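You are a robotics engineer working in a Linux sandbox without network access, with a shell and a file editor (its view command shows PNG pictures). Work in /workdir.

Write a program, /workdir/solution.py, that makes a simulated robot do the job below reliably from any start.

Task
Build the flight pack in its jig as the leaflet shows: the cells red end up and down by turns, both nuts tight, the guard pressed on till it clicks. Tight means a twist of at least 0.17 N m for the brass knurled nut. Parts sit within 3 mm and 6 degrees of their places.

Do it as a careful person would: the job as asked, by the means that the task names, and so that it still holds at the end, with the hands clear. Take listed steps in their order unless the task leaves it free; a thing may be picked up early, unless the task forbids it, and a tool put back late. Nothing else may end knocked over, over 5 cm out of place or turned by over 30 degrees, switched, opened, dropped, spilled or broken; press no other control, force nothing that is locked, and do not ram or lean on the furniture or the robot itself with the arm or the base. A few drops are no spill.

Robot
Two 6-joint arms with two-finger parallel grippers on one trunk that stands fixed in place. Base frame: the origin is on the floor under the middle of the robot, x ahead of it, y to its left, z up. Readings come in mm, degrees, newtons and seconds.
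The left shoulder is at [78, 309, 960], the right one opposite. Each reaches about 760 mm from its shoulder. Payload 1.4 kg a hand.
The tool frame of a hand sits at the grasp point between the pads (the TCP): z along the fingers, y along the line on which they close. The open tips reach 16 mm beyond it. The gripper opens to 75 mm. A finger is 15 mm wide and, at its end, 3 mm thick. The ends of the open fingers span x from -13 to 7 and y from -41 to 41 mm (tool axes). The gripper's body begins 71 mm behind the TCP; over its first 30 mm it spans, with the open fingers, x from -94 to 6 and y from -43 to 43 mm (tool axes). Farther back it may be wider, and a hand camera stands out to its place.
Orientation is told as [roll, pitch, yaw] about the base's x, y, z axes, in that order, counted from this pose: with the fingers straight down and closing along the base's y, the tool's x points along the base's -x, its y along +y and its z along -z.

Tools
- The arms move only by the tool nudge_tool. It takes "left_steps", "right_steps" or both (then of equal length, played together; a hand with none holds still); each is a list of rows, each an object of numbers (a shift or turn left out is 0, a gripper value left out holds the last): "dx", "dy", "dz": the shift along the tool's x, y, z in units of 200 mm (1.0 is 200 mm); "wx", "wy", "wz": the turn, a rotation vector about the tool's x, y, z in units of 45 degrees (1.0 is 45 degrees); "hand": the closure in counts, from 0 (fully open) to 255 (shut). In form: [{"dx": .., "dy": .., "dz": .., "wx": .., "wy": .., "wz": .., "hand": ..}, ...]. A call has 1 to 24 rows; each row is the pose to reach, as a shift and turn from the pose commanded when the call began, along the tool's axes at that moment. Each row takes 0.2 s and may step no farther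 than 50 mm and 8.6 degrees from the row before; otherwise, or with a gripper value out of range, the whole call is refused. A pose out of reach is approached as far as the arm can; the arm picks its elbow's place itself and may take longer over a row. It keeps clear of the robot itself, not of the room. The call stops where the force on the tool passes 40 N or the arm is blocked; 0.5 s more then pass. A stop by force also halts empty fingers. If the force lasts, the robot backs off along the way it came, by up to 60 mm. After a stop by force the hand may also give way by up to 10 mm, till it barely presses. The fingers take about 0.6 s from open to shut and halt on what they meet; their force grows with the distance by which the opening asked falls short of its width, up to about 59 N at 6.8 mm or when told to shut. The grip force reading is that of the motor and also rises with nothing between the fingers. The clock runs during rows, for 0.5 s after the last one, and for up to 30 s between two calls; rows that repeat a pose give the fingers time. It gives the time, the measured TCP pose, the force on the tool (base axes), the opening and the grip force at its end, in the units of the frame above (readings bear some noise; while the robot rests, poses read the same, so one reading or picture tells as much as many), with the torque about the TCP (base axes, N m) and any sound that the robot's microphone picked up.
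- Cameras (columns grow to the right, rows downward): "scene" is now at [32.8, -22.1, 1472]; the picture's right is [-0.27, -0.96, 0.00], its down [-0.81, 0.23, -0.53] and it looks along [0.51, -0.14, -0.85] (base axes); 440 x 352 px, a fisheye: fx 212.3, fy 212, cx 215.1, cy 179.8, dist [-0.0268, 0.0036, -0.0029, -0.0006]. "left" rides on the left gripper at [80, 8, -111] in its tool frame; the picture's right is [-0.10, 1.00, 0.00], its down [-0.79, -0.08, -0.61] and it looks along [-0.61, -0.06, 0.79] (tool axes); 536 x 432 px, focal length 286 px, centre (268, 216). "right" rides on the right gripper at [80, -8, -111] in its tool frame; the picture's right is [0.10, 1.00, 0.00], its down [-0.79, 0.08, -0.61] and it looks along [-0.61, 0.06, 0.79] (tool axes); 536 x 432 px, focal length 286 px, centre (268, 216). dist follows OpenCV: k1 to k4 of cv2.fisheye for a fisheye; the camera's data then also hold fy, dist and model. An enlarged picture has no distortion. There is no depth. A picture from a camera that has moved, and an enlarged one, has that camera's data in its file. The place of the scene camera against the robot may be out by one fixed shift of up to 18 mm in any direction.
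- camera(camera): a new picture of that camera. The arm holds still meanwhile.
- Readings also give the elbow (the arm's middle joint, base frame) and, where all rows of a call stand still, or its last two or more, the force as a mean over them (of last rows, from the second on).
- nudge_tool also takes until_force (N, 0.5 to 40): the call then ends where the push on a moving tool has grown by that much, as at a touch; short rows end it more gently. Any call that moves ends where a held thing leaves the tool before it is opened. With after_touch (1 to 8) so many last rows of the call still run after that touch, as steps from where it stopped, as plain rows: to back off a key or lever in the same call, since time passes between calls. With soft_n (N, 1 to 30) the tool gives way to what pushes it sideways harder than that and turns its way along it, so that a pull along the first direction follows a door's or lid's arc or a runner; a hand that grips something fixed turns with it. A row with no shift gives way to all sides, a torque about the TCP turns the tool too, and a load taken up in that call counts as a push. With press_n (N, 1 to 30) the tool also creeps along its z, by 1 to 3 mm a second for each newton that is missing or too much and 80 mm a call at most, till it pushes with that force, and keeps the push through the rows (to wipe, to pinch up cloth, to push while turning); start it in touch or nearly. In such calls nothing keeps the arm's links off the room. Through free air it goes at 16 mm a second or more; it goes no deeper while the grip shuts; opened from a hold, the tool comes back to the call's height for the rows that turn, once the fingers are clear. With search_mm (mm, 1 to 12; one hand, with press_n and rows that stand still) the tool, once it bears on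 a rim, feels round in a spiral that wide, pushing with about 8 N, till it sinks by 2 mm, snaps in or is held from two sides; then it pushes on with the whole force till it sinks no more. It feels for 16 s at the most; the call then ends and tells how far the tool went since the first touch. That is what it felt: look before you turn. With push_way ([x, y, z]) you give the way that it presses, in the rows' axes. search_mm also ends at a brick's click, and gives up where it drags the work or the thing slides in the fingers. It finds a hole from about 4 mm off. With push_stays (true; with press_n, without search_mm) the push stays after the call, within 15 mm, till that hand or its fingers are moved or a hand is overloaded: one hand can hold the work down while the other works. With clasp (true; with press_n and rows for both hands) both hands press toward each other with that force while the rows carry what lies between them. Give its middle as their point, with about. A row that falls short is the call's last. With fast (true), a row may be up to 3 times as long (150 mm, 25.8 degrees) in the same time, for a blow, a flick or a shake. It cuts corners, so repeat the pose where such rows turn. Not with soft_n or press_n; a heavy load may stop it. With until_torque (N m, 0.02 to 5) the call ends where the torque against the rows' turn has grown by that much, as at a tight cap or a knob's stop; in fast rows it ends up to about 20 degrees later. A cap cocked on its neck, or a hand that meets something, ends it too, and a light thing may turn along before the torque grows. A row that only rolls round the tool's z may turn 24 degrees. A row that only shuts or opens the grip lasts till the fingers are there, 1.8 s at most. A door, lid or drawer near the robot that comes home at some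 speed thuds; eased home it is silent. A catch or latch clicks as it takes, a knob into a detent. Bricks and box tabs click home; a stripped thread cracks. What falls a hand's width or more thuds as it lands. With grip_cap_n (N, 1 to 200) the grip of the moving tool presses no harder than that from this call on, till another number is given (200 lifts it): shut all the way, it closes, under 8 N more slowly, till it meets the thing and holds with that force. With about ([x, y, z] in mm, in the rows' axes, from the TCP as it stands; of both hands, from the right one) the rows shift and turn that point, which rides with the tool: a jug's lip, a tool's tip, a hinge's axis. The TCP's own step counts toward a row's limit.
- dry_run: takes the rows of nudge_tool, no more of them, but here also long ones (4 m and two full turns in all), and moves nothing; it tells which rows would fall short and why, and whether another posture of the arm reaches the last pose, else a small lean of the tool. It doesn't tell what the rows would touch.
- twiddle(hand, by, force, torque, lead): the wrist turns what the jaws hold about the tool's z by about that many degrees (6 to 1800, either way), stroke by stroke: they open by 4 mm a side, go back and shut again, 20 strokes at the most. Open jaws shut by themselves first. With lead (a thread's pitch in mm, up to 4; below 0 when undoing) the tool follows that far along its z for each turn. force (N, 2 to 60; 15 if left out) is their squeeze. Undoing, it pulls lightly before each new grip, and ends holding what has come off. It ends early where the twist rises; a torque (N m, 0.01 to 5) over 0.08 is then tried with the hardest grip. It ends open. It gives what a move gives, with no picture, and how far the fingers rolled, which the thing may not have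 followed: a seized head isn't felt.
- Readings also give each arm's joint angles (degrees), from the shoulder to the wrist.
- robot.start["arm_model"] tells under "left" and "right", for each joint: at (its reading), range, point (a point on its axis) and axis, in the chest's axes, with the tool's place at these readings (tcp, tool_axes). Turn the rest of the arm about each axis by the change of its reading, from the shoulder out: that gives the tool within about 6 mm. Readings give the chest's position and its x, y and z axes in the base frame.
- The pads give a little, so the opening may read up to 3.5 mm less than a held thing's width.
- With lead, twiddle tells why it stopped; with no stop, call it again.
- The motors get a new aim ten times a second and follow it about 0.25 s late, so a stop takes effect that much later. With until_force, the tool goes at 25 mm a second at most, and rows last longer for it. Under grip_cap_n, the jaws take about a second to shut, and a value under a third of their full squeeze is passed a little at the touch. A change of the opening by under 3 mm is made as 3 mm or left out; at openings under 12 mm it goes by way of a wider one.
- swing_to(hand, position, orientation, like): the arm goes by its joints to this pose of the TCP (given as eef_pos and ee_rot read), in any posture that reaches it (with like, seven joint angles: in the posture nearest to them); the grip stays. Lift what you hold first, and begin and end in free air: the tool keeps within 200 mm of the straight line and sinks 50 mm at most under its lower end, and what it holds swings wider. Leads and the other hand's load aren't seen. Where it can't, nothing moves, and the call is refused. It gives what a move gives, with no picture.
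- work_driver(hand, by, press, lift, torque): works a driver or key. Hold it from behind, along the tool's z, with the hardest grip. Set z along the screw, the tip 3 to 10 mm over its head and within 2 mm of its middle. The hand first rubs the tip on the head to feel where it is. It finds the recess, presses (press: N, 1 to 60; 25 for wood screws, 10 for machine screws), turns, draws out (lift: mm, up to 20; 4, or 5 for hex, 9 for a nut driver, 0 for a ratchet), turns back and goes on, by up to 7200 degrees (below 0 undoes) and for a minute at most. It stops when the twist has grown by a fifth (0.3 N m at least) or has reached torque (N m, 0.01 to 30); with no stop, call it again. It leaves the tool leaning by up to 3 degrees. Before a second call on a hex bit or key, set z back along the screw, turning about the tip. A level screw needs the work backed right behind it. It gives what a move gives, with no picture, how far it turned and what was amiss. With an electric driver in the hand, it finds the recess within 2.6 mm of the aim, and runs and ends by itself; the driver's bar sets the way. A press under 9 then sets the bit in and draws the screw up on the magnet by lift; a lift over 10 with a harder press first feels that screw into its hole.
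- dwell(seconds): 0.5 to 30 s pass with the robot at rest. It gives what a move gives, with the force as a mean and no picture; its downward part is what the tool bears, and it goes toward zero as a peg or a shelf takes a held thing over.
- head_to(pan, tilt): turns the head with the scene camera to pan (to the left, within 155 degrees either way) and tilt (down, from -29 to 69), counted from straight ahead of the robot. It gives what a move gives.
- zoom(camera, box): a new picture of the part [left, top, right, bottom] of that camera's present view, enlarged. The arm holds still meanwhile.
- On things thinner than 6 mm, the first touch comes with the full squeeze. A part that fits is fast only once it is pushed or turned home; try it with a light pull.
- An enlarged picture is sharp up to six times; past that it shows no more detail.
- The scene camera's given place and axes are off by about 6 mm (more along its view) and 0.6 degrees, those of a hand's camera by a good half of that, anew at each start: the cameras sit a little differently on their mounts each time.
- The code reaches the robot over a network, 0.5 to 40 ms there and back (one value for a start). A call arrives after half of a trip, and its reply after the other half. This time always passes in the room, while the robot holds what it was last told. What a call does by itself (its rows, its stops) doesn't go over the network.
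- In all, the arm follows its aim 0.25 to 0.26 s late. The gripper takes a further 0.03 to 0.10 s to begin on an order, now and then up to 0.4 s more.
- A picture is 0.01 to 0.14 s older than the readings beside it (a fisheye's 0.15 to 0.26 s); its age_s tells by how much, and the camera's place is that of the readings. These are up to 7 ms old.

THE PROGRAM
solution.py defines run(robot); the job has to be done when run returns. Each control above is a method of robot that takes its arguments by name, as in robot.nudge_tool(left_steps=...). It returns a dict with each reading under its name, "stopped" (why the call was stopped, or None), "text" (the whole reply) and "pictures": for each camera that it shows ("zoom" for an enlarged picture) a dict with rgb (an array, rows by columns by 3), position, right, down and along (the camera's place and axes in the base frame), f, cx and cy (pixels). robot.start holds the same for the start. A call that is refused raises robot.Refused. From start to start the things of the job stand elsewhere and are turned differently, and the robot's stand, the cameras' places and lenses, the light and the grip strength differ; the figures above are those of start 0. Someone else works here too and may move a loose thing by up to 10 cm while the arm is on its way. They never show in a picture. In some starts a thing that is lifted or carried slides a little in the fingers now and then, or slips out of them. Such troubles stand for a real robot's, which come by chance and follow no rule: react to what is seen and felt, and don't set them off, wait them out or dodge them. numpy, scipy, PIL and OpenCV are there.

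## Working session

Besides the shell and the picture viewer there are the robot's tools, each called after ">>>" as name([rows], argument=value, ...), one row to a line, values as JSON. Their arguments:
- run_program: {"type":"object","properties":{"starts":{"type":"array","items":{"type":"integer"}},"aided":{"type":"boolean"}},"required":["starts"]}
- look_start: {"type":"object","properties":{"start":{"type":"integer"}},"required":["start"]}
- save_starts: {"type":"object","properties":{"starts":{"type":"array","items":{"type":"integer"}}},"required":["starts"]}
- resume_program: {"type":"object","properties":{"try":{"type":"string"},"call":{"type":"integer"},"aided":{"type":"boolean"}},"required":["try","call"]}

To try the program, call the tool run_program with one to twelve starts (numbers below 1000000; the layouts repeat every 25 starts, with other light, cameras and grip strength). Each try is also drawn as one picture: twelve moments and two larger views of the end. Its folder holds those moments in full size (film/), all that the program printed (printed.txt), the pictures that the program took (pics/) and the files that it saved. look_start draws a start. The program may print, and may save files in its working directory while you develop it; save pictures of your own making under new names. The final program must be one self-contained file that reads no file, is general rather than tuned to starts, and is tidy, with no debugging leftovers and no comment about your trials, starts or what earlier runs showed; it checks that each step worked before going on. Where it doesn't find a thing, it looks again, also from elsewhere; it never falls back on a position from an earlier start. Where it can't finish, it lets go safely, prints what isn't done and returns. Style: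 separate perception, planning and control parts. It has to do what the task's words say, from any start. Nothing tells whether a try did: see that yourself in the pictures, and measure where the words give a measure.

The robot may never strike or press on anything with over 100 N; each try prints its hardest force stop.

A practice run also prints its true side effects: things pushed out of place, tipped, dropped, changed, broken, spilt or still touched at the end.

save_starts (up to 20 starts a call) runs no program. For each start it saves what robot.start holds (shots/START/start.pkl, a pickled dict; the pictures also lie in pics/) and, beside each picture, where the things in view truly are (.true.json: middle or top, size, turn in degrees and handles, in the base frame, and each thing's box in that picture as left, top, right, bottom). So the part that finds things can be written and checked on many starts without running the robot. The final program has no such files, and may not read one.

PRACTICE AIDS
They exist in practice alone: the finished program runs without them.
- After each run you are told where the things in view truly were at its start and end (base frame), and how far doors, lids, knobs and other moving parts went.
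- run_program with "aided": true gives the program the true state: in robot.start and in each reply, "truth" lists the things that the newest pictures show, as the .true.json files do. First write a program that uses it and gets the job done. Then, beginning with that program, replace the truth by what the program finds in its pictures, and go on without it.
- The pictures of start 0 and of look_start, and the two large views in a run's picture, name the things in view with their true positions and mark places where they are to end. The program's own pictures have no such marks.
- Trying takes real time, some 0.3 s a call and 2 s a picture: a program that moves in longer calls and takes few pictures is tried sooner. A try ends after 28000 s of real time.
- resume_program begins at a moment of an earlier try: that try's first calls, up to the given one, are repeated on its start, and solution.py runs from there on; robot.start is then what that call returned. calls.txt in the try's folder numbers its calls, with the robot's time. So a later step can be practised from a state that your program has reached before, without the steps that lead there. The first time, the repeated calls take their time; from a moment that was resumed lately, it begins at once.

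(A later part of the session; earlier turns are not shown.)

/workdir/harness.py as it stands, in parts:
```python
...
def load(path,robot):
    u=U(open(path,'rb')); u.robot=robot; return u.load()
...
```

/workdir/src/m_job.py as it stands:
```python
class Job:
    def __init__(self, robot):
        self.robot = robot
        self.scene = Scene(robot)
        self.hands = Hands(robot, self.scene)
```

```bash
cd /workdir; cat harness.py t_plan.py t_dbg.py t_scene.py eng.py solution.py; cat /tmp/src_ctx4/m_job.py
```

```text
import sys,time,pickle,copyreg,io,numpy as np,cv2
sys.path.insert(0,'/workdir')
import eng
from mont import mont
T0=time.time(); E=eng.load(); VERB=int(open('/workdir/verb').read())
class Robot:
    def __init__(s,robot,base=0): s.r=robot; s.n=base; s.start=robot.start; s.Refused=robot.Refused; s.last=robot.start; s.truth=robot.start.get('truth'); s.log=[]; s.keep=None; s.t=robot.start.get('time_s',0)
    def __getattr__(s,n):
        def f(**k):
            r=getattr(s.r,n)(**k); s.n+=1; s.t=r.get('time_s',s.t)
            if r.get('stopped') or 'ound' in r.get('text','') or 'heard' in r.get('text',''): print('!!',s.n,n,r.get('stopped'),[l for l in r['text'].split('\n') if 'ound' in l or 'heard' in l or 'top' in l])
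            if r.get('truth'): s.truth=r['truth']
            if s.keep is not None: s.keep.append(r)
            s.log.append((s.n,n,k,{a:b for a,b in r.items() if a!='pictures'})); return r
        return f
class P(pickle.Pickler):
    def persistent_id(s,o):
        if isinstance(o,Robot): return ('robot',)
        for k,v in E.SHAPES.items():
            if o is v: return ('shape',k)
class U(pickle.Unpickler):
    def persistent_load(s,p): return s.robot if p[0]=='robot' else E.SHAPES[p[1]]
def save(robot,obj,tag=''):
    with open(f'ck_{robot.n:04d}{tag}.pkl','wb') as f: P(f).dump(obj)
    print('checkpoint',robot.n,tag)
def load(path,robot):
    u=U(open(path,'rb')); u.robot=robot; return u.load()
def show(fit,name,scale=1):
    ims=[eng.draw(E,v,fit.targets,fit.bodies,scale) for v in fit.views]; mont(ims,name+'.jpg',len(ims))
def tw(a,b):
    d=E.displacement(a,b); return np.r_[d[:3],d[3:]/E.DEG]
import zlib
def dumps(obj):
    f=io.BytesIO(); P(f).dump(obj); return f.getvalue()
def loads(b,robot):
    u=U(io.BytesIO(b)); u.robot=robot; return u.load()
class Replay:
    def __init__(s,replies): s.replies=list(replies)
    def __getattr__(s,n): return lambda **k: s.replies.pop(0)
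def reload_obs(path):
    blob,replies,truth=pickle.loads(zlib.decompress(open(path,'rb').read()))
    return loads(blob,Replay(replies))+(truth,)
def trace_observe(robot,dump=False):
    old=E.Hands.observe
    def observe(self,arm,focus,loose,*a,**k):
        t0=arm.tool.world; b0={b:b.local for b in loose}
        if dump: blob=dumps((self,arm,focus,loose,k)); robot.keep=[]
        c=time.process_time()
        fit=old(self,arm,focus,loose,*a,**k); c=time.process_time()-c
        if dump: open('obs%04d.pkl'%robot.n,'wb').write(zlib.compress(pickle.dumps((blob,robot.keep,robot.truth)),1)); robot.keep=None
        if VERB: print('  obs',robot.n,'tool',tw(t0,arm.tool.world),*['%s %s sup %.2f/%d'%(b.name,(E.twist_between(b0[b],b.local)/np.repeat([1,E.DEG],3)).round(1),*fit.support(b)) for b in loose],'%.1fs'%c)
        show(fit,'o%04d'%robot.n); return fit
    E.Hands.observe=observe
def trace(robot,dump=False):
    D=np.repeat([1,E.DEG],3); trace_observe(robot,dump)
    def wrap(cls,name,after):
        old=getattr(cls,name)
        def f(self,*a,**k):
            n,t=robot.n,robot.t
            r=old(self,*a,**k); print(f'{name} [{n}-{robot.n} t={robot.t:.0f} r={time.time()-T0:.0f}]',*after(self,r,*a,**k)); return r
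        setattr(cls,name,f)
    sm=lambda self,r,arm,seat,*a,**k:(r if r is not None else '',(seat.miss(seat.part.world)/D).round(1),'F',arm.reading('contact_force'))
    for n in('bring','swing','lower','engage','press_home'): wrap(E.Hands,n,sm)
    wrap(E.Hands,'align',lambda self,r,arm,seat,*a,**k:(seat.landing(arm)[0],'h %.1f'%(seat.height-seat.entry)))
    wrap(E.Hands,'take',lambda self,r,part,plan:(part.name,plan.arm.side,'w',plan.arm.opening,'cost %.1f'%plan.cost,'lean %.0f/%.0f'%tuple(np.degrees(np.arccos(-t[2,2])) for t in(plan.take_tool,plan.leave_tool))))
    wrap(E.Hands,'rock',lambda *a:())
import eng,pickle,numpy as np,cv2,glob,json,time,sys
E=eng.load('abcdefghik')
class R: pass
def desc(t):
    if t is None: return None
    f=lambda T,o:'(l%d y%d rm%d op%d)'%(np.degrees(np.arcsin(-T[2,0])),np.degrees(np.arctan2(-T[0,1],T[1,1])),np.degrees(t.arm.kin.solve(T)[1]),o)
    if isinstance(t,E.Pull): return 'PULL %s %.1f %s %s ang %d'%(t.arm.side[0],t.cost,f(t.tools()[0],0),t.contact,round(t.angle/E.DEG))
    return '%s %s %.1f %s %s x%d'%('->' if t.slot else 'VIA %s'%(t.target.place[:2,3].round(),),t.arm.side[0],t.cost,f(t.take_tool,t.take_opening-t.width),f(t.leave_tool,t.leave_opening-t.width),E.apply(t.hold,E.TIP)[0])
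def scene(s):
    r=R(); r.start=pickle.load(open(f'shots/{s}/start.pkl','rb')); arms=[E.Arm(r,h) for h in('left','right')]
    B,walls,leaf,front=pickle.load(open(f'/tmp/scene{s}.pkl','rb'))
    sc=E.Scene(None); sc.bodies=[E.Body(n,E.SHAPES[n],w) for n,w in B]; sc.walls=walls; sc.leaflet=E.Body('leaflet',E.SHAPES['leaflet'],leaf)
    sc.jig,sc.rack=sc.bodies[:2]; sc.front=front
    return sc,arms
def play(sc,arms,slots,verbose=False):
    P=E.Planner(sc,arms)
    for slot in slots:
        for leg in range(6):
            t0=time.time()
            try: t=P.next_move(slot)
            except E.Trouble as e: print('   FAIL',e,'%.0fs'%(time.time()-t0),[(b.centre.round(),round(E.yaw_of(b.world)/E.DEG)) for b in sc.loose(slot.name)]); break
            b=t.part
            if verbose or not t.slot or t.cost>7: print('  ',b.name,b.centre[:2].round(),round(E.yaw_of(b.world)/E.DEG),desc(t),'%.0fs'%(time.time()-t0))
            b.local=t.places()[-1] if isinstance(t,E.Pull) else t.target.place
            if t.slot: b.attach(sc.base_for(slot)); break
if __name__=='__main__':
  for s in map(int,sys.argv[1:]):
    sc,arms=scene(s); print('start',s,sc.jig.world[:2,3].round()); play(sc,arms,E.SLOTS)
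    for x in E.POSTS:
        S=sc.named('shell')[0].world; sts=[E.apply(S,(x,0,z)) for z in (80,96)]
        nut=min(sc.named('nut'),key=lambda n:np.linalg.norm(n.centre-sts[0])); 
        if nut.parent is None: continue
        nut.local=E.pose((x,0,80)); st=E.plan_stroke(arms,sts,E.Surroundings(sc))
        print('   stroke',st and (st.arm.side,round(st.span/E.DEG),round(np.degrees(np.arccos(-st.hold[2,2])))))
import eng,pickle,numpy as np,sys,glob,cv2
from mont import mont
E=eng.load('abcdefg')
def mk(s):
    L=pickle.load(open(sorted(glob.glob(f'runs/*_start{s}/survey.pkl'))[-1],'rb'))
    sc=E.Scene(None); g=E.camera_pose(L[0]); sc.head=E.Frame(E.pose(g[:3,3])); sc.camera=E.Frame(E.pose(axes=g[:3,:3]),sc.head)
    views=[E.View(p,sc.camera) for p in L[1:]]
    def cv(b):
        ok=[v for v in views[3:] if v.inside(v.project(b.outline),0).all()] or views[:3]
        return min(ok,key=lambda v:np.abs(v.project(b.centre)-v.size/2).max())
    sc.overview=lambda:E.Map(views[:3]); sc.close_view=cv
    return sc,views
if __name__=='__main__':
  ims=[]
  for s in map(int,sys.argv[1:]):
    sc,views=mk(s)
    sc.survey()
    for b in sc.named('nut'):
        v=sc.close_view(b); out=[]
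        sc.bodies.remove(b)
        for rest in (E.UPRIGHT,E.OVER):
            R=E.resting('nut',rest)[:3,:3]; n=E.Body('nut',b.shape,E.pose(b.centre-R@b.shape.centre,R))
            q=sc.settle(n,[v],E.FLAT); f=E.Fit([v],[n],[n],{n:E.FLAT*1e-3}).refine(2)
            out+=[q,*f.support(n),E.agreement(n,[v],[n])]
            c=v.project(n.centre).astype(int)
            if rest==E.UPRIGHT: ims.append(cv2.resize(v.raw[c[1]-30:c[1]+30,c[0]-30:c[0]+30,::-1].copy(),None,fx=3,fy=3,interpolation=cv2.INTER_CUBIC))
            ims.append(eng.draw(E,v,[n],[n],3)[3*c[1]-90:3*c[1]+90,3*c[0]-90:3*c[0]+90])
        sc.bodies.append(b)
        print(s,v.f,np.round(out,2))
  mont(ims,'/tmp/m.png',6)
import eng,pickle,numpy as np,cv2,glob,json,time,sys
from mont import mont
from ortho import ortho
from t_dbg import E,mk
def truth(s):
    th={}
    for f in glob.glob(f'shots/{s}/pics/*.true.json'):
        for t in json.load(open(f))['things']: th[(t['name'],tuple(t['centre']))]=t
    if s>=10:
        for t in pickle.load(open(f'runs/034_start{s}/truth.pkl','rb')): th[(t['name'],tuple(t['centre']))]=t
    return list(th.values())
NM=dict(cell='lithium cell',shell='cell shell',spacer='orange spacer frame',board='green contact board',cover='blue pack cover',nut='brass knurled nut',guard='red connector guard')
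ims=[];ST={}
for s in map(int,sys.argv[1:]):
    sc,views=mk(s)
    t0=time.time(); sc.survey(); T=truth(s)
    pickle.dump(([(b.name,b.world) for b in sc.bodies],sc.walls,sc.leaflet.world,sc.front),open(f'/tmp/scene{s}.pkl','wb'))
    rows=[]
    for b in sc.bodies:
        c=[t for t in T if t['name']==NM.get(b.name)]
        if c:
            t=min(c,key=lambda t:np.linalg.norm(t['centre']-b.centre))
            rows.append((b.name,b.centre-t['centre'],E.wrap(E.yaw_of(b.world)-t['yaw']*E.DEG,2*np.pi/(E.SYMMETRY[b.name] or 1e9))/E.DEG,E.tilt_of(b.world)/E.DEG-t['tilt']))
    m=np.median([r[1] for r in rows],0)
    print(s,'%.1fs'%(time.time()-t0),len(sc.bodies),'front %.0f'%(sc.front-sc.jig.world[0,3]),'off',m,[(r[0],(r[1]-m).round(1).tolist(),round(r[2]),round(r[3])) for r in rows if np.abs(r[1]-m).max()>2.5 or abs(r[2])>2 or abs(r[3])>2])
import types,glob,sys,numpy as np,cv2
np.set_printoptions(precision=2,suppress=True,linewidth=200)
def load(files=None):
    E=types.ModuleType('E'); sys.modules['E']=E
    for f in sorted(glob.glob('/workdir/src/*.py')):
        if files is None or f.split('/')[-1][0] in files: exec(compile(open(f).read(),f,'exec'),E.__dict__)
    return E
def draw(E,view,targets,bodies,scale=2,edges=None):
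    im=cv2.resize(np.ascontiguousarray(view.raw[:,:,::-1]),None,fx=scale,fy=scale,interpolation=cv2.INTER_CUBIC)
    e=E.Edges(view,targets,bodies)
    if len(e):
        e.search(3); o,t=e.choose(np.zeros(len(e)),1.5)
        for p,tt,w in zip(e.pixels,t,e.weight):
            c=((p+0.5)*scale-0.5)*16
            cv2.circle(im,(int(c[0]),int(c[1])),int(16*(1.2 if w>0.3 else 0.6)),(0,255,0) if tt>0.16 else (255,0,255),-1,cv2.LINE_AA,4)
    return im
import sys; sys.path.insert(0,'/workdir')
from harness import *
def run(robot):
    robot=Robot(robot); robot.keep=[]
    J=E.Job(robot)
    for arm in J.hands.arms: arm.travel([arm.park_posture]); arm.parked=True
    J.scene.aim_head(); J.scene.survey()
    pics=[p for r in robot.keep for p in r.get('pictures',{}).values()]
    k=max(i for i,p in enumerate(pics) if p.get('dist') is not None and len(p['dist']))
    pickle.dump(pics[k:],open('survey.pkl','wb')); 
    robot.camera(camera='scene'); pickle.dump(robot.truth,open('truth.pkl','wb'))
    print(len(pics[k:]),len(J.scene.bodies),[(b.name,round(E.tilt_of(b.world)/E.DEG)) for b in J.scene.bodies if b.name in('nut','guard')])
class Job:
    """The steps of the leaflet."""

    def __init__(self, robot):
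        self.robot = robot
        self.scene = Scene(robot)
        self.hands = Hands(robot, self.scene)
        self.done = []

    def prepare(self):
        for arm in self.hands.arms:
            arm.travel([arm.park_posture])
            arm.parked = True
        self.scene.aim_head()
        self.scene.survey()
        for arm in self.hands.arms:
            self.hands.calibrate(arm)

    def plan(self, parts, goal, rise):
        best = None
        for part in parts:
            source = Stop(part.name, part.world, 30, Surroundings(self.scene), True)
            around = Surroundings(self.scene, [part], [Body(part.name, part.shape, goal)])
            plan = plan_transfer(self.hands.arms, source, Stop(part.name, goal, rise, around, False),
                                 best[1].cost if best else np.inf)
            best = (part, plan) if plan else best
        if best is None:
            raise Trouble(f'no way to move the {parts[0].name}')
        return best

    def fetch(self, parts, base, local, entry, play, rise):
        part, plan = self.plan(parts, base.world @ local, rise)
        seat = Seat(part, base, self.hands.take(part, plan), entry, play)
        self.hands.bring(plan.arm, seat, rise)
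        return seat, plan

    def install(self, parts, base, local, entry, play, rise):
        seat, plan = self.fetch(parts, base, local, entry, play, rise)
        self.hands.engage(plan.arm, seat)
        self.hands.press_home(plan.arm, seat)
        self.hands.release(plan.arm, base, plan.leave_opening, 30)
        seat.part.local = seat.local
        self.done.append(seat.part)
        return seat

    def loose(self, name):
        return [part for part in self.scene.named(name) if part not in self.done]

    def fit_shell(self):
        self.install(self.loose('shell'), self.scene.named('jig')[0], pose((0, 0, 6)), 9, 0.6, 28)

    def fit_cell(self, pocket):
        rest = (UPRIGHT, OVER)[pocket % 2]
        cells = [cell for cell in self.loose('cell') if (cell.world[2, 2] > 0) == (rest == UPRIGHT)]
        self.install(cells, self.done[0], pose((POCKETS[pocket], 0, 4)) @ resting('cell', rest), 19.9, 0.55, 76)

    def fit_plate(self, name, level):
        self.install(self.loose(name), self.done[0], pose((0, 0, level)), POST_TOP - level, 1.0, POST_TOP - level + 18)
```

View /workdir/start0/pics/000_scene.png

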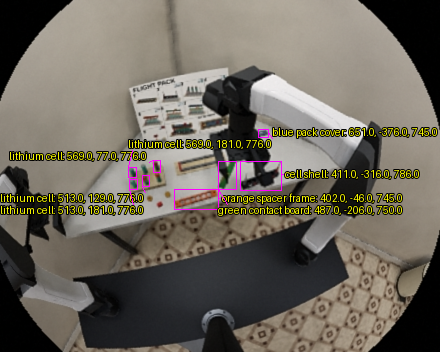

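```bash
cd /workdir; ls runs | tail -30; ls runs/022_start1 | head -30; sed -n 1,200p runs/022_start1/printed.txt | cut -c1-170 | head -90
```

```text
023_start1
024_start1
025_start1
026_start1
027_start1
028_start1
029_start1
030_start1
031_start1
032_start1
033_start1
034_start10
034_start11
034_start12
034_start13
034_start14
034_start15
034_start16
034_start17
034_start18
034_start19
035_start1
036_start10
036_start11
036_start13
036_start16
036_start17
036_start19
036_start2
036_start9
calls.txt
ck_0019.pkl
ck_0064.pkl
ck_0122.pkl
ck_0203.pkl
ck_0276.pkl
ck_0339.pkl
ck_0391.pkl
ck_0444.pkl
ck_0493.pkl
ck_0553.pkl
ck_0587.pkl
film
film.png
o0022.jpg
o0024.jpg
o0026.jpg
o0029.jpg
o0033.jpg
o0037.jpg
o0041.jpg
o0045.jpg
o0049.jpg
o0053.jpg
o0057.jpg
o0061.jpg
o0068.jpg
o0073.jpg
o0077.jpg
o0081.jpg
checkpoint 19 
take [19-29 t=68] shell right w 26.4 cost 1.9 lean 15/15
bring [29-34 t=78]  [ 1.9 -1.6 12.7 -0.4 -0.3  0.1] F [-1.1, -0.5, -0.4]
align [34-53 t=88] [ 0.45 -0.47  0.   -0.04  0.03 -0.01] h 5.2
swing [53-54 t=91]  [ 0.9 -0.6  5.6 -0.3 -0.  -0. ] F [-2.2, -0.8, 0.8]
engage [34-57 t=91]  [ 0.6 -0.6  6.  -0.3  0.  -0. ] F [-2.2, -0.8, 0.8]
lower [57-58 t=92] True [ 0.8 -0.3  1.4 -0.3 -0.1 -0. ] F [-1.8, -0.2, -0.1]
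press_home [57-61 t=94]  [ 0.4  0.2  0.2 -0.1 -0.  -0. ] F [2.9, 1.0, 1.8]
checkpoint 64 
take [64-81 t=122] cell right w 17.0 cost 2.0 lean 30/30
lower [90-93 t=142] True [ 1.  -0.8 34.3 -0.5 -0.2  0.1] F [-0.3, -0.6, 1.4]
bring [81-94 t=143]  [ 0.3  1.  30.9  0.   0.  -0.2] F [1.2, -0.2, -0.1]
align [94-109 t=150] [ 0.18 -0.46  0.   -0.27 -0.24  0.  ] h 6.4
swing [109-110 t=153]  [ 0.3 -1.1 13.7 -1.  -0.8  0.1] F [-2.7, -1.2, 1.0]
engage [94-113 t=153]  [ 0.4  0.1 14.5 -1.1 -0.6  0.1] F [-2.7, -1.2, 1.0]
lower [113-115 t=156] True [ 0.   0.4  0.8  0.1 -0.  -0. ] F [-0.2, -0.5, 1.1]
press_home [113-119 t=157]  [0.6 0.3 0.7 0.2 0.1 0.1] F [-1.3, -1.5, 3.5]
checkpoint 122 
take [122-140 t=194] cell left w 17.2 cost 2.7 lean 35/35
lower [150-153 t=215] True [ 0.2 -0.7 37.9  0.   0.1  0.1] F [1.3, -0.1, 0.7]
bring [140-154 t=218]  [-0.  -0.7 27.9  0.1  0.   0.1] F [-2.9, 1.4, -0.1]
align [154-189 t=235] [ 0.08 -0.1   0.   -0.05  0.2  -0.  ] h 3.1
swing [189-190 t=238]  [-0.7 -1.1 11.7 -0.6  0.9 -0.4] F [-1.0, 2.1, -0.2]
engage [154-193 t=238]  [-0.2 -0.6 12.8 -0.6  0.7 -0.4] F [-1.0, 2.1, -0.2]
lower [193-195 t=241] False [ 0.7  1.2  5.8  0.1  0.2 -0.3] F [0.3, -0.8, -0.3]
rock [195-196 t=244]
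lower [196-196 t=244] True [ 1.4  2.2  1.3  0.6 -0.1 -0.2] F [1.9, -1.0, 1.6]
press_home [193-200 t=245]  [ 0.3  0.3  0.6  0.7 -0.  -0.3] F [-1.5, 1.3, 2.6]
checkpoint 203 
take [203-225 t=289] cell right w 17.0 cost 3.8 lean 40/40
lower [232-235 t=306] True [ 0.8 -0.7 34.9 -0.4 -0.2 -0. ] F [0.2, 0.1, 0.7]
bring [225-236 t=309]  [ 0.4 -0.5 26.2 -0.1 -0.1 -0. ] F [-2.2, -0.6, -0.7]
align [236-263 t=323] [ 0.66 -0.09  0.   -0.46  0.05 -0.  ] h 6.0
swing [263-264 t=326]  [-0.8 -1.6 13.5 -1.6  0.  -0.6] F [-1.4, -0.4, 1.0]
engage [236-267 t=326]  [-0.1 -0.9 14.2 -1.7  0.2 -0.6] F [-1.4, -0.4, 1.0]
lower [267-269 t=329] True [-0.3  0.5  0.4 -0.   0.3 -0.2] F [-2.7, -0.6, 2.1]
press_home [267-273 t=330]  [ 0.  -0.2  0.8 -0.1  0.3 -0.2] F [-1.8, 0.0, 3.7]
checkpoint 276 
take [276-301 t=377] cell left w 17.2 cost 4.0 lean 40/40
lower [307-310 t=393] True [ 1.3  0.7 37.4  0.4 -0.2 -0. ] F [-3.2, 2.2, -0.3]
bring [301-311 t=395]  [ 0.2 -2.1 25.9  0.   0.  -0.1] F [2.1, -0.9, -0.4]
align [311-326 t=402] [ 0.59  0.16  0.   -0.08  0.32 -0.  ] h 8.9
swing [326-327 t=405]  [-0.1 -2.8 13.1 -0.8  1.1 -0.3] F [-1.1, 1.0, 0.2]
engage [311-330 t=405]  [ 0.3 -1.5 14.2 -0.4  1.  -0.4] F [-1.1, 1.0, 0.2]
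lower [330-332 t=408] True [ 1.7 -0.3  1.6  0.  -0.  -0.1] F [-0.3, 0.1, 1.2]
press_home [330-336 t=409]  [ 1.4 -0.4  0.3 -0.1 -0.1 -0. ] F [-0.9, 0.2, 2.6]
checkpoint 339 
take [339-354 t=434] cell left w 17.2 cost 5.4 lean 40/40
lower [359-362 t=450] True [-3.9 -5.7 29.4 -0.9  0.8 -0.1] F [-2.5, 1.8, -0.1]
bring [354-363 t=452]  [-0.8 -2.2 25.  -0.3  0.3  0. ] F [2.9, -1.9, -0.5]
align [363-378 t=459] [ 0.58  0.06  0.   -0.07  0.31 -0.  ] h 9.2
swing [378-379 t=462]  [-0.5 -2.  15.6 -0.5  1.  -1. ] F [-2.1, 1.0, -0.6]
engage [363-382 t=462]  [-0.6 -1.1 16.3 -0.1  1.  -1. ] F [-2.1, 1.0, -0.6]
lower [382-384 t=465] True [ 2.2 -1.2  1.1 -0.  -0.1 -0.1] F [3.1, -0.9, 2.7]
press_home [382-388 t=466]  [ 0.5  0.1  0.3 -0.1 -0.2  0.3] F [-1.9, 2.2, 2.7]
checkpoint 391 
take [391-405 t=490] cell left w 16.8 cost 7.5 lean 45/45
lower [412-415 t=510] True [-2.  -5.7 29.7 -0.8  0.7 -0.1] F [0.4, -0.7, 1.3]
bring [405-416 t=512]  [-2.3 -2.1 25.5 -0.5  0.4  0.1] F [0.7, 1.1, 0.3]
align [416-431 t=519] [ 0.31  0.32  0.   -0.15  0.07 -0.  ] h 7.6
swing [431-432 t=522]  [-0.5 -1.3 13.1 -0.7  0.5 -0.1] F [-2.2, 2.0, -0.1]
engage [416-435 t=522]  [-0.7 -0.8 14.1 -1.   0.5  0.1] F [-2.2, 2.0, -0.1]
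lower [435-437 t=525] True [ 0.8 -1.5 -0.2 -0.1 -0.1 -0.1] F [0.5, -1.4, 1.9]
press_home [435-441 t=526]  [ 0.3  0.2  0.1 -0.  -0.4  0.1] F [-2.4, 1.6, 0.3]
checkpoint 444 
take [444-461 t=562] spacer right w 26.4 cost 1.4 lean 10/10
bring [461-466 t=578]  [ 0.2  0.3 45.3  0.3 -0.3  0.1] F [-0.1, -0.1, 0.3]
align [466-480 t=587] [ 0.04  0.27  0.   -0.02 -0.58  0.22] h 7.3
swing [480-481 t=590]  [-0.3 -1.1 33.5 -0.5 -1.3  0.2] F [-1.3, 0.0, 0.9]
engage [466-483 t=590]  [ 0.2 -0.6 33.9 -0.5 -1.3  0.1] F [-1.3, 0.0, 0.9]
lower [483-485 t=593] False [-0.6  0.7 20.6  0.2  0.2  0.2] F [0.8, 0.3, 0.8]
rock [485-486 t=596]
lower [486-487 t=598] True [0.  1.1 2.  0.4 0.1 0.2] F [1.4, 0.2, 0.6]
press_home [483-490 t=599]  [-0.3  0.1  0.6  0.3  0.2 -0.1] F [0.9, 0.7, 4.4]
checkpoint 493 
take [493-519 t=645] board right w 20.7 cost 8.4 lean 45/45
bring [519-525 t=662]  [ 1.3 -4.5 25.2 -0.8 -0.1  0.1] F [-0.5, -0.7, -0.1]
align [525-542 t=673] [ 0.53 -0.2   0.    0.18  0.05 -0.03] h 4.4
swing [542-543 t=676]  [ 1.5 -1.7 18.5 -0.1 -0.2 -0.1] F [0.6, 0.0, 0.7]
engage [525-545 t=676]  [ 1.2 -1.5 19.1 -0.1 -0.2 -0. ] F [0.6, 0.0, 0.7]
lower [545-547 t=679] True [-0.  -0.8 -0.1 -0.  -0.2 -0. ] F [0.5, -0.2, 1.0]
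press_home [545-550 t=680]  [ 0.3 -0.2 -0.1 -0.   0.   0.1] F [-0.9, 0.2, 2.6]
checkpoint 553 
take [553-567 t=711] cover right w 26.2 cost 1.2 lean 15/15
bring [567-571 t=721]  [ 0.9 -1.3 24.8 -0.6 -0.2 -0.1] F [1.6, 1.1, 0.7]
align [571-576 t=724] [-0.09  0.46  0.   -0.21 -0.07 -0.18] h 2.9
swing [576-577 t=726]  [ 0.5 -0.8 17.  -1.1 -0.3 -0.1] F [-3.5, -1.2, 0.4]
engage [571-579 t=726]  [ 0.2 -0.5 17.7 -1.  -0.1 -0.1] F [-3.5, -1.2, 0.4]
lower [579-581 t=729] True [-0.3 -1.   2.2  0.1  0.2  0. ] F [-2.5, -0.5, 0.6]
press_home [579-584 t=730]  [-0.3  0.2  0.2 -0.1  0.2 -0.1] F [-4.4, -1.2, 1.1]
```

```bash
cd /workdir; ls runs/031_start1 | grep -v jpg | head -20; ls runs/032_start1 | grep -v jpg| head; ls runs/035_start1 | grep -v jpg | head; for r in 028 031 032 035; do echo == $r; cut -c1-190 runs/${r}_start1/printed.txt | head -42; done
```

```text
calls.txt
ck_0817.pkl
film
film.png
pics
printed.txt
solution.py
calls.txt
ck_0807.pkl
film
film.png
obs0776.pkl
obs0783.pkl
obs0790.pkl
obs0797.pkl
obs0801.pkl
obs0806.pkl
calls.txt
film
film.png
pics
printed.txt
solution.py
== 028
take [771-794 t=1080] nut right w 20.2 cost 2.5 lean 35/35
bring [794-800 t=1093]  [ 1.  -0.5 12.8 -0.2 -0.1 -0.3] F [0.3, 0.2, -0.4]
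align [800-815 t=1100] [-0.52 -0.17  0.   -0.31  0.15 -0.  ] h 6.0
swing [815-816 t=1103]  [-0.6 -0.7  4.8 -1.   0.3 -0.4] F [-0.5, -1.3, 2.1]
align [820-831 t=1112] [ 0.02  0.15  0.   -0.21  0.04  0.  ] h 4.2
swing [831-832 t=1115]  [ 0.7 -0.9  5.1 -0.7  0.1  0.6] F [-0.6, -0.9, 1.0]
align [836-851 t=1125] [-0.58 -0.27  0.   -0.    0.2   0.  ] h 7.6
swing [851-852 t=1128]  [-0.7 -0.8  5.3 -0.1  0.5  0.9] F [-0.1, 0.4, 0.2]
align [856-863 t=1134] [ 0.35 -0.3   0.   -0.13  0.03  0.  ] h 6.2
swing [863-864 t=1137]  [ 0.7 -0.7  3.3 -0.7  0.   0.1] F [-2.2, -0.9, 0.8]
engage [800-867 t=1137]  [ 0.3 -0.7  3.9 -0.7 -0.1  0.1] F [-2.2, -0.9, 0.8]
lower [867-867 t=1137] True [ 0.3 -0.7  3.9 -0.7 -0.1  0.1] F [-2.2, -0.9, 0.8]
press_home [867-871 t=1139]  [ 0.3  0.1 -0.4 -0.2  0.2 -0.1] F [1.8, -0.1, 2.9]
[([525.0, 4.0, 834.0], 106.0, 0), ([525.0, -146.0, 838.0], -78.0, 0)]
checkpoint 874 
right span 180.0 lean 9.999999999999975
h 4.12 Tz 0.04 w 21.6 21.1 [([525.0, 5.0, 834.0], 106.0, 0), ([526.0, -145.0, 837.0], 108.0, 0)] 1175.6 10 back [ 2.49  1.57  7.72  0.55 -0.83 -0.07]
h 4.12 Tz 0.04 w 20.7 20.7 [([526.0, 5.0, 834.0], 106.0, 0), ([526.0, -145.0, 837.0], -72.0, 0)] 1198.2 10 back [ 0.38 -0.93  0.1  -0.03  0.23 -0.04]
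h 3.72 Tz 0.07 w 20.7 20.7 [([526.0, 5.0, 834.0], 106.0, 0), ([526.0, -145.0, 837.0], 109.0, 0)] 1216.1 10 back [-3.39 -0.43 -1.75 -0.08  0.79 -0.08]
h 3.72 Tz 0.0 w 20.7 20.7 [([526.0, 5.0, 834.0], 106.0, 0), ([526.0, -145.0, 836.0], -71.0, 0)] 1234.6 8 back [ 1.16  1.19  1.84  0.08 -0.31  0.15]
h 3.06 Tz 0.01 w 20.9 20.9 [([526.0, 4.0, 834.0], 105.0, 0), ([525.0, -146.0, 836.0], 109.0, 0)] 1256.0 12 back [-1.84 -1.3  -2.68 -0.17  0.67 -0.05]
h 3.06 Tz 0.03 w 20.7 20.9 [([526.0, 4.0, 834.0], 105.0, 0), ([525.0, -146.0, 835.0], -71.0, 0)] 1274.6 8 back [ 0.99  0.14  1.63  0.22 -0.18 -0.03]
h 2.20 Tz 0.04 w 20.7 20.7 [([526.0, 4.0, 834.0], 105.0, 0), ([525.0, -146.0, 835.0], 109.0, 0)] 1292.6 10 back [-0.84  0.06 -1.72 -0.14  0.39 -0.11]
h 2.20 Tz 0.04 w 21.1 21.1 [([526.0, 4.0, 834.0], 105.0, 0), ([525.0, -146.0, 835.0], -71.0, 0)] 1309.8 7 back [ 1.45  0.98  2.97  0.19 -0.33  0.16]
h 1.56 Tz 0.03 w 20.7 20.7 [([526.0, 4.0, 834.0], 105.0, 0), ([525.0, -146.0, 834.0], 109.0, 0)] 1332.2 13 back [-0.44  0.04  1.74  0.09  0.11  0.05]
h 0.93 Tz 0.0 w 20.7 20.7 [([526.0, 4.0, 834.0], 105.0, 0), ([525.0, -146.0, 834.0], -71.0, 0)] 1349.9 10 back [-0.17 -0.23  0.21 -0.05  0.01  0.14]
h 0.45 Tz 0.03 w 20.7 20.7 [([526.0, 4.0, 834.0], 106.0, 0), ([526.0, -146.0, 833.0], 109.0, 0)] 1367.4 10 back [-2.85 -0.65 -0.64 -0.39  0.47 -0.24]
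checkpoint 990 
== 031
take [771-793 t=1074 r=48] nut right w 20.4 cost 2.5 lean 35/35
bring [793-799 t=1086 r=73]  [ 0.6  1.5 14.4  0.2 -0.  -0.2] F [-1.5, -0.4, -1.1]
align [799-806 t=1089 r=85] [ 0.44  0.14  0.   -0.16  0.04  0.  ] h 7.3
swing [806-807 t=1092 r=90]  [ 0.7 -1.1  1.7 -0.9 -0.   0.3] F [-1.0, 0.3, 0.6]
engage [799-810 t=1092 r=95]  [ 0.4 -0.7  2.2 -0.9  0.   0.3] F [-1.0, 0.3, 0.6]
lower [810-810 t=1092 r=95] True [ 0.4 -0.7  2.2 -0.9  0.   0.3] F [-1.0, 0.3, 0.6]
press_home [810-814 t=1094 r=105]  [ 0.1  0.  -0.3 -0.1  0.1  0.3] F [2.7, 1.3, 0.9]
[([525.0, 4.0, 834.0], 106.0, 0), ([525.0, -146.0, 838.0], -77.0, 0)]
checkpoint 817 
right span 180.0 lean 9.999999999999975
10 h 4.06 T [-0.07, -0.06, 0.07] Fz 0.7 w 21.4 21.1 [([525.0, 4.0, 834.0], 106.0, 0), ([525.0, -146.0, 837.0], 108.0, 0)] 1129.8 8 back [-0.8  0.2  0.6]
10 h 4.06 T [-0.08, -0.01, 0.06] Fz 2.2 w 20.7 20.7 [([525.0, 4.0, 834.0], 106.0, 0), ([525.0, -146.0, 837.0], -72.0, 0)] 1146.3 5 back [0.1 0.3 1.3]
10 h 4.06 T [-0.05, -0.01, 0.07] Fz 3.7 w 20.9 20.9 [([526.0, 4.0, 834.0], 106.0, 0), ([525.0, -146.0, 837.0], 109.0, 0)] 1163.5 5 back [ 0.9 -0.5  1.7]
10 h 3.17 T [-0.09, -0.04, 0.04] Fz 2.5 w 20.7 20.7 [([526.0, 5.0, 834.0], 106.0, 0), ([526.0, -145.0, 836.0], -71.0, 0)] 1180.6 8 back [-2.7  0.2 -7.5]
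10 h 3.17 T [-0.05, 0.0, 0.03] Fz 0.6 w 20.7 20.7 [([526.0, 5.0, 834.0], 106.0, 0), ([526.0, -145.0, 836.0], 109.0, 0)] 1201.0 7 back [-0.7 -0.4 -0.9]
10 h 3.17 T [-0.09, -0.03, 0.08] Fz -2.4 w 20.7 20.7 [([526.0, 4.0, 834.0], 106.0, 0), ([526.0, -146.0, 835.0], -71.0, 0)] 1217.6 5 back [ 0.1 -0.1 -2.1]
10 h 2.80 T [-0.01, -0.01, 0.07] Fz -0.6 w 21.1 21.1 [([526.0, 4.0, 834.0], 106.0, 0), ([526.0, -146.0, 835.0], 109.0, 0)] 1235.0 8 back [2.1 0.6 3.7]
10 h 2.80 T [-0.07, -0.04, 0.02] Fz 0.1 w 20.7 20.7 [([526.0, 4.0, 834.0], 106.0, 0), ([526.0, -146.0, 835.0], -71.0, 0)] 1255.4 7 back [-0.5 -1.2 -1.5]
10 h 2.80 T [-0.05, -0.03, 0.04] Fz -0.6 w 21.1 21.1 [([526.0, 4.0, 834.0], 105.0, 0), ([526.0, -146.0, 834.0], 109.0, 0)] 1272.4 5 back [-1.4 -0.6 -1. ]
10 h 2.61 T [-0.01, 0.0, 0.07] Fz -3.4 w 20.7 20.7 [([526.0, 4.0, 834.0], 106.0, 0), ([526.0, -146.0, 834.0], -71.0, 0)] 1289.8 8 back [-1.2  0.3 -4.7]
10 h 2.61 T [-0.04, 0.04, 0.09] Fz -2.6 w 20.7 20.7 [([526.0, 4.0, 834.0], 106.0, 0), ([526.0, -146.0, 833.0], 109.0, 0)] 1308.5 6 back [1.2 1.6 3. ]
10 h 2.61 T [-0.05, -0.02, 0.11] Fz 4.7 w 21.1 21.1 [([526.0, 4.0, 834.0], 105.0, 0), ([526.0, -146.0, 833.0], -71.0, 0)] 1330.8 9 back [-0.2 -0.6  0.7]
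!! 908 nudge_tool stopped in row 21 (right hand): the held thing left the tool; the commanded pose is now the measured one ['stopped in row 21 (right hand): the held thing left the tool; the
Traceback (most recent call last):
  File "solution.py", line 19, in run
    wind(st,seat,10,k%3==0 or seat.height<2)
    ~~~~^^^^^^^^^^^^^^^^^^^^^^^^^^^^^^^^^^^^
  File "solution.py", line 16, in wind
    n=robot.n; tz=H.wind(st,seat,f,look); r=H.end_reply; s=st.arm.side
                  ~~~~~~^^^^^^^^^^^^^^^^
  File "/workdir/src/l_hands.py", line 221, in wind
    arm.follow([arm.posture_for(stroke.tool(nut, share, -1.5)) for share in shares[1:]], rest=False)
    ~~~~~~~~~~^^^^^^^^^^^^^^^^^^^^^^^^^^^^^^^^^^^^^^^^^^^^^^^^^^^^^^^^^^^^^^^^^^^^^^^^^^^^^^^^^^^^^^
  File "/workdir/src/k_arm.py", line 166, in follow
    self.send(commands + commands[-1:], opening)
    ~~~~~~~~~^^^^^^^^^^^^^^^^^^^^^^^^^^^^^^^^^^^
  File "/workdir/src/k_arm.py", line 134, in send
    raise Trouble(self.reply['stopped'])
== 032
take [771-801 t=1085 r=69] guard left w 20.1 cost 6.7 lean 45/45
bring [801-807 t=1101 r=104]  [ 0.3 -0.5  9.3 -0.1  0.1  0. ] F [-1.8, 0.3, -0.7]
checkpoint 807 
align [807-830 t=1114 r=147] [0.24 0.57 0.   0.02 0.19 0.12] h 6.3
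swing [830-831 t=1117 r=154]  [-1.  -0.3  0.7 -0.3  0.9  0.4] F [-1.5, 2.1, 1.3]
landed [-0.6 -0.5  1.8 -0.1  0.8  0.4] F [-1.5, 2.1, 1.3] [-0.01, 0.01, -0.02] [([524.0, -96.0, 836.0], -89.0, 1)] [([525.0, -71.0, 825.0], -90.0, 0)]
5 [-0.5 -0.5  1.7 -0.2  0.8  0.4] F [-0.9, 1.5, 3.7] [0.0, -0.08, -0.02] [([524.0, -96.0, 836.0], -89.0, 1)] [([525.0, -70.0, 825.0], -90.0, 0)]
9 [-0.7 -0.8  1.6 -0.3  0.8  0.4] F [2.4, -1.5, 9.1] [0.0, -0.07, 0.0] [([524.0, -96.0, 836.0], -89.0, 1)] [([525.0, -70.0, 825.0], -90.0, 0)]
13 [-0.6 -0.6  1.4 -0.2  0.7  0.4] F [-0.2, 0.3, 13.1] [-0.01, -0.11, -0.02] [([525.0, -96.0, 836.0], -89.0, 1)] [([525.0, -71.0, 825.0], -90.0, 0)]
!! 847 nudge_tool stopped in row 7 (left hand): the arm was blocked (hand on something outside); the commanded pose is now the measured one ['heard: snap', 'stops so far: 1', 'stopped in row
TROUBLE stopped in row 7 (left hand): the arm was blocked (hand on something outside); the commanded pose is now the measured one
== 035
10 0.02 [(0.08, 7.4, 21.1, 37.0), (0.07, 7.2, 21.1, -31.0)] at 1.00 [([526.0, 5.0, 834.0], -31.0, 0)] [([525.0, -71.0, 822.0], -90.0, 0)] [([526.0, -70.0, 793.0], -90.0, 0)] 1042.2
10 0.0 [(0.09, 14.1, 21.1, -97.0), (0.01, 13.4, 21.1, -165.0)] at 0.99 [([526.0, 5.0, 834.0], -165.0, 0)] [([526.0, -70.0, 822.0], -90.0, 0)] [([526.0, -70.0, 792.0], -90.0, 0)] 1063.9
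10 0.02 [(0.06, 12.9, 20.9, 128.0), (0.08, 12.5, 20.7, 60.0)] at 1.00 [([526.0, 4.0, 833.0], 60.0, 0)] [([526.0, -71.0, 822.0], -90.0, 0)] [([526.0, -71.0, 792.0], -90.0, 0)] 1086.9
10 0.02 [(0.05, 12.9, 20.9, -7.0), (0.08, 12.8, 20.9, -74.0)] at 1.00 [([526.0, 4.0, 833.0], -74.0, 0)] [([526.0, -70.0, 824.0], -90.0, 2)] [([526.0, -71.0, 792.0], -90.0, 0)] 1101.3
10 0.03 [(0.07, 13.5, 20.9, -142.0), (0.07, 12.5, 20.7, 150.0)] at 1.00 [([526.0, 5.0, 833.0], 150.0, 0)] [([525.0, -70.0, 828.0], -90.0, 6)] [([526.0, -71.0, 793.0], -90.0, 0)] 1118.1
10 0.04 [(0.13, 12.5, 20.9, 84.0), (0.19, 13.4, 20.9, 17.0)] at 0.99 [([526.0, 5.0, 833.0], 17.0, 0)] [([525.0, -70.0, 830.0], -90.0, 7)] [([526.0, -70.0, 793.0], -90.0, 0)] 1136.8
!! 823 nudge_tool stopped in row 5 (left hand): the held thing left the tool; the commanded pose is now the measured one ['stopped in row 5 (left hand): the held thing left the tool; the com
10 0.09 [(0.15, 10.6, 21.6, 10.0), (0.02, 7.4, 21.4, 11.0), (0.08, 6.3, 20.6, 11.0), (-0.02, 'stop')] at 0.50 [([525.0, 5.0, 833.0], 12.0, 0)] [([524.0, -70.0, 830.0], -90.0, 8)] [([525.0, -
15 0.01 [(0.26, 15.7, 21.2, 5.0), (0.19, 16.6, 21.9, 3.0), (0.12, 16.1, 21.9, 3.0), (0.16, 14.7, 20.7, -6.0)] at 0.49 [([526.0, 5.0, 833.0], -6.0, 0)] [([525.0, -70.0, 831.0], -90.0, 9)] [([
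15 -0.02 [] at 1.00 [([526.0, 4.0, 832.0], -69.0, 0)] [([525.0, -69.0, 832.0], -91.0, 10)] [([526.0, -71.0, 792.0], -90.0, 0)] 1195.9
25 0.03 [(0.14, 23.6, 21.2, -82.0), (0.16, 23.6, 21.2, -95.0), (0.13, 24.0, 21.2, -108.0), (0.32, 25.7, 21.8, -129.0)] at 0.49 [([527.0, 5.0, 832.0], -129.0, 0)] [([525.0, -68.0, 835.0], -91
!! 858 nudge_tool stopped in row 9 (left hand): the torque grew by the amount asked; the commanded pose is now the measured one ['stopped in row 9 (left hand): the torque grew by the amount 
25 0.0 [(-0.02, 'stop')] at 0.26 [([526.0, 5.0, 832.0], -154.0, 0)] [([525.0, -69.0, 833.0], -90.0, 10)] [([526.0, -70.0, 793.0], -90.0, 0)] 1226.2
!! 866 nudge_tool stopped in row 4 (left hand): the held thing left the tool; the commanded pose is now the measured one ['stopped in row 4 (left hand): the held thing left the tool; the com
40 0.23 [(0.04, 'stop')] at 0.09 [([526.0, 4.0, 832.0], -154.0, 0)] [([525.0, -69.0, 834.0], -91.0, 12)] [([526.0, -71.0, 792.0], -90.0, 0)] 1239.9
59 -0.01 [(0.31, 52.3, 21.8, -154.0), (-0.02, 52.2, 20.7, -154.0), (0.8, 51.9, 20.7, -155.0), (0.05, 51.5, 20.6, -154.0)] at 0.50 [([525.0, 5.0, 832.0], -154.0, 0)] [([524.0, -69.0, 833.0], 
[{'name': 'cell shell', 'centre': [525.0, -71.0, 792.0], 'size': [168.0, 27.0, 93.0], 'yaw': -90.0, 'tilt': 0, 'foot_top_z': [746.0, 839.0]}, {'name': 'lithium cell', 'centre': [526.0, -60.0
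```

```bash
cd /workdir; cat runs/035_start1/solution.py; python - <<'E'
import pickle
s=pickle.load(open('shots/0/start.pkl','rb')); print([k for k in s])
E
tail -n +11 /tmp/a.txt; tail -n +11 /tmp/b.txt
```

```text
import sys; sys.path.insert(0,'/workdir')
from harness import *
D=np.repeat([1,E.DEG],3)
def run(robot):
    robot=Robot(robot,770); trace(robot)
    J,seat1,st1=load('/workdir/runs/026_start1/ck_0770.pkl',robot); H=J.hands
    arm=st1.arm; J.done.append(seat1.part); shell=J.done[0]
    tr=lambda n:[(t['centre'],t['yaw'],t['tilt']) for t in robot.truth if n in t['name']]
    nut=seat1.part; tight=0
    for f in (10,10,10,10,10,10,10,10,15,15,25,25,40,59):
        if tight>=2 and f==10: continue
        H.steer(arm,st1.tool(nut,0),2.2); arm.grip(0,f); out=[]
        if abs(arm.opening-21)>2: print('bad grip',arm.opening); break
        t0=arm.reading('ft_torque')[2]
        try:
            if tight in (3,5):
                arm.follow([arm.posture_for(st1.tool(nut,s,-1.5)) for s in np.linspace(0,1,25)[1:]],until_torque=0.25)
            else:
                for a,b in ((0,.1),(.1,.2),(.2,.3),(.3,.5)) if tight else ((0,.5),(.5,1)):
                    arm.follow([arm.posture_for(st1.tool(nut,s,-1.5)) for s in np.linspace(a,b,int((b-a)*17)+2)[1:]],rest=False)
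                    out.append((arm.reading('ft_torque')[2],arm.reading('grasp_force'),arm.opening,tr('nut')[0][1]))
        except E.Trouble as e: out.append((arm.reading('ft_torque')[2],'stop'))
        at=(E.wrap(st1.start-E.yaw_of(arm.tool.world@E.inverse(st1.hold))-1)+1)/st1.span
        robot.camera(camera='scene')
        print(f,t0,out,'at %.2f'%at,tr('nut')[:2],tr('cover'),tr('shell'),robot.t)
        if tight or (out and (out[-1][0]>0.18 or out[-1][1]=='stop')): tight+=1
        arm.follow([arm.q]*3+[arm.posture_for(st1.tool(nut,*s)) for s in [(at,5),*((x,10) for x in np.linspace(at,0,int(at*17)+2)),(0,6),(0,3),(0,.5)]],36)
    print(robot.truth)
['stopped', 'text', 'time_s', 'left_eef_pos', 'left_ee_rot', 'left_contact_force', 'left_ft_torque', 'left_width', 'left_grasp_force', 'left_joint angles', 'left_elbow', 'right_eef_pos', 'right_ee_rot', 'right_contact_force', 'right_ft_torque', 'right_width', 'right_grasp_force', 'right_joint angles', 'right_elbow', 'chest position', 'chest axes', 'head pan, tilt', 'pictures', 'arm_model']
start 0 [ 562. -109.]
   cell [510. 178.] 91 -> r 7.6 (l45 y50 rm10 op18) (l45 y70 rm25 op18) x0 4s
   cell [566. 179.] 91 VIA [448. -17.] l 4.3 (l20 y-9 rm18 op18) (l20 y-71 rm21 op18) x0 10s
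   board [ 488. -209.] 142 -> r 7.3 (l-35 y141 rm5 op18) (l-34 y-89 rm13 op18) x26 0s
   cover [ 654. -378.] 93 PULL r 14.7 (l40 y0 rm16 op0) [ 70.  -13.5] ang 30 5s
   stroke ('right', 35, 25)
   stroke ('right', 140, 20)
start 1 [529. -77.]
   board [ 625. -295.] -31 -> r 9.0 (l44 y59 rm6 op18) (l44 y0 rm38 op12) x26 3s
   guard [450. 282.] 101 -> l 8.1 (l45 y10 rm33 op17) (l44 y0 rm8 op17) x0 0s
   stroke ('right', 55, 25)
   stroke ('right', 180, 10)
start 2 [554.  34.]
   cover [ 620. -200.] -86 PULL r 17.0 (l34 y3 rm17 op0) [70.  13.5] ang 30 5s
   cover [ 600. -196.] -116 VIA [433.  21.] r 7.4 (l30 y63 rm14 op12) (l29 y64 rm33 op18) x0 5s
   stroke ('left', 100, 20)
   stroke ('right', 50, 25)
start 3 [556. -45.]
   cell [565. 189.] 90 -> l 7.5 (l44 y29 rm32 op18) (l45 y-70 rm16 op18) x0 3s
   cell [566. 241.] 90 VIA [415.  81.] l 5.2 (l19 y-10 rm21 op18) (l20 y-82 rm35 op18) x0 11s
   cover [ 671. -342.] -90 PULL r 12.0 (l49 y2 rm19 op0) [-70.   13.5] ang 45 5s
   cover [ 643. -353.] -45 VIA [ 447. -266.] r 7.7 (l30 y-45 rm14 op18) (l30 y80 rm31 op18) x-30 5s
   guard [502. 331.] 55 -> l 7.2 (l44 y-34 rm45 op17) (l45 y0 rm10 op7) x0 0s
   stroke ('left', 45, 25)
   stroke ('right', 130, 25)
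start 4 [521. 145.]
   board [ 624. -106.] 97 VIA [387.  81.] r 8.5 (l30 y6 rm7 op18) (l29 y7 rm24 op18) x26 3s
   cover [ 556. -148.] -109 VIA [406.  72.] r 4.2 (l14 y71 rm16 op12) (l14 y73 rm23 op18) x30 9s
   stroke ('left', 180, 5)
   stroke ('left', 135, 20)
start 5 [534.  -0.]
   shell [434.  50.] 78 VIA [416.  21.] l 6.8 (l4 y-101 rm24 op18) (l5 y64 rm18 op18) x0 10s
   stroke ('left', 110, 20)
   stroke ('right', 130, 25)
start 6 [521.  -6.]
   FAIL no cover was found 0s []
   stroke ('left', 150, 25)
   stroke ('right', 160, 25)
start 7 [558.  35.]
   shell [447. -88.] -125 -> r 7.2 (l40 y54 rm42 op18) (l40 y90 rm9 op18) x60 0s
   board [ 562. -261.] 35 VIA [ 426. -395.] r 10.1 (l20 y34 rm17 op18) (l19 y-78 rm40 op18) x26 3s
   cover [ 664. -289.] -160 VIA [448.   6.] r 7.9 (l30 y20 rm16 op18) (l29 y72 rm35 op18) x30 4s
   guard [588. 383.] 15 VIA [438.  79.] l 7.7 (l20 y15 rm16 op18) (l19 y38 rm31 op18) x0 3s
   stroke ('left', 90, 20)
   stroke ('right', 30, 25)
start 8 [519. 143.]
   board [414.  69.] 147 VIA [376. 453.] l 5.2 (l-1 y-123 rm35 op12) (l0 y8 rm37 op18) x26 8s
   cover [ 628. -162.] 23 VIA [400.  77.] r 4.7 (l25 y23 rm17 op18) (l25 y101 rm25 op18) x-29 8s
   stroke ('left', 180, 5)
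   stroke ('left', 145, 20)
start 9 [515.  75.]
   board [ 615. -190.] -42 -> r 7.9 (l47 y47 rm26 op7) (l40 y0 rm19 op18) x26 0s
   cover [ 628. -164.] -62 PULL r 8.4 (l39 y9 rm13 op0) [52.  13.5] ang 45 7s
   stroke ('left', 180, 5)
   stroke ('left', 95, 25)
start 10 [554.  24.]
   cover [ 616. -324.] 74 PULL r 11.0 (l50 y-28 rm31 op0) [-52.  -13.5] ang 30 5s
   cover [ 595. -312.] 44 VIA [ 444. -266.] r 8.0 (l19 y43 rm15 op18) (l20 y80 rm38 op18) x-15 4s
   stroke ('left', 85, 20)
   stroke ('right', 35, 25)
start 11 [485. 101.]
   cover [ 611. -148.] -57 PULL r 8.6 (l35 y22 rm20 op0) [-70.   13.5] ang 30 10s
   cover [ 598. -163.] -27 -> l 7.1 (l40 y-27 rm8 op18) (l39 y-90 rm29 op18) x-72 0s
   stroke ('left', 180, 0)
   stroke ('left', 165, 20)
start 12 [526. -72.]
   cover [ 581. -412.] 15 VIA [ 448. -214.] r 5.1 (l19 y14 rm19 op18) (l19 y99 rm25 op18) x-15 7s
   guard [390. 232.] 102 -> l 7.2 (l44 y12 rm23 op17) (l44 y0 rm10 op17) x0 0s
   stroke ('left', 75, 25)
   stroke ('right', 180, 10)
start 13 [559. -26.]
   cell [566. 209.] 90 -> l 8.8 (l45 y50 rm25 op18) (l45 y-69 rm11 op18) x0 1s
   board [ 625. -283.] 0 VIA [ 454. -347.] r 9.4 (l32 y0 rm16 op18) (l30 y-99 rm20 op18) x26 3s
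   cover [ 663. -309.] 56 VIA [ 410. -419.] r 9.5 (l-30 y-123 rm6 op18) (l-30 y88 rm36 op18) x-30 4s
   stroke ('left', 65, 25)
   stroke ('right', 110, 25)
start 14 [558. -29.]
   shell [ 440. -320.] -67 -> r 7.4 (l-25 y-66 rm11 op18) (l-25 y-90 rm14 op18) x60 0s
   cell [566. 259.] 90 -> l 8.8 (l44 y-70 rm23 op18) (l44 y-70 rm11 op18) x0 1s
   board [ 621. -341.] -27 VIA [ 482. -472.] r 10.1 (l28 y-26 rm10 op18) (l35 y-68 rm35 op18) x26 3s
   cover [ 603. -271.] -101 -> r 10.9 (l49 y79 rm6 op18) (l50 y89 rm10 op18) x-30 4s
   stroke ('left', 35, 25)
   stroke ('right', 85, 20)
start 15 [551.  45.]
   board [ 501. -307.] 47 VIA [ 493. -318.] r 9.4 (l4 y46 rm17 op18) (l0 y-79 rm25 op18) x26 3s
   cover [ 669. -184.] -39 PULL r 10.2 (l35 y16 rm15 op0) [-70.   13.5] ang 30 7s
   cover [ 661. -203.] -9 VIA [ 431. -157.] r 9.8 (l30 y-8 rm14 op18) (l29 y104 rm22 op18) x-30 5s
   stroke ('left', 140, 25)
   stroke ('right', 60, 25)
start 16 [489. 114.]
   board [431. -39.] -176 VIA [387.  49.] r 5.6 (l-3 y4 rm17 op18) (l0 y108 rm17 op18) x26 5s
   stroke ('left', 180, 0)
   stroke ('left', 175, 15)
start 17 [499. 100.]
   board [490. -51.] 89 VIA [488. 492.] l 6.7 (l20 y0 rm13 op12) (l19 y113 rm25 op18) x26 5s
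   spacer [ 418. -136.] 91 VIA [382.  48.] r 5.5 (l2 y90 rm27 op18) (l0 y-62 rm20 op18) x60 20s
   stroke ('left', 180, 0)
   stroke ('left', 135, 20)
start 18 [556. -41.]
   cell [565. 194.] 90 -> l 7.3 (l44 y19 rm36 op18) (l44 y-70 rm16 op18) x0 3s
   cell [565. 246.] 90 VIA [462.  68.] l 5.4 (l19 y0 rm21 op18) (l20 y-25 rm30 op18) x0 10s
   cover [ 617. -263.] -69 PULL r 14.7 (l35 y0 rm14 op0) [52.  13.5] ang 45 4s
   cover [ 581. -262.] -114 -> r 8.0 (l-15 y-113 rm17 op18) (l-15 y-90 rm10 op18) x72 0s
   guard [448. 290.] 64 -> l 7.0 (l45 y-25 rm35 op17) (l44 y0 rm11 op17) x0 0s
   stroke ('left', 30, 25)
   stroke ('right', 100, 20)
start 19 [513.   1.]
   board [ 465. -117.] 18 VIA [ 434. -384.] r 6.4 (l1 y108 rm22 op18) (l0 y-69 rm36 op18) x26 6s
   cover [ 593. -279.] 71 VIA [ 376. -120.] r 6.7 (l-5 y-109 rm11 op18) (l-5 y98 rm35 op18) x-15 7s
   stroke ('left', 160, 15)
   stroke ('right', 165, 20)
```

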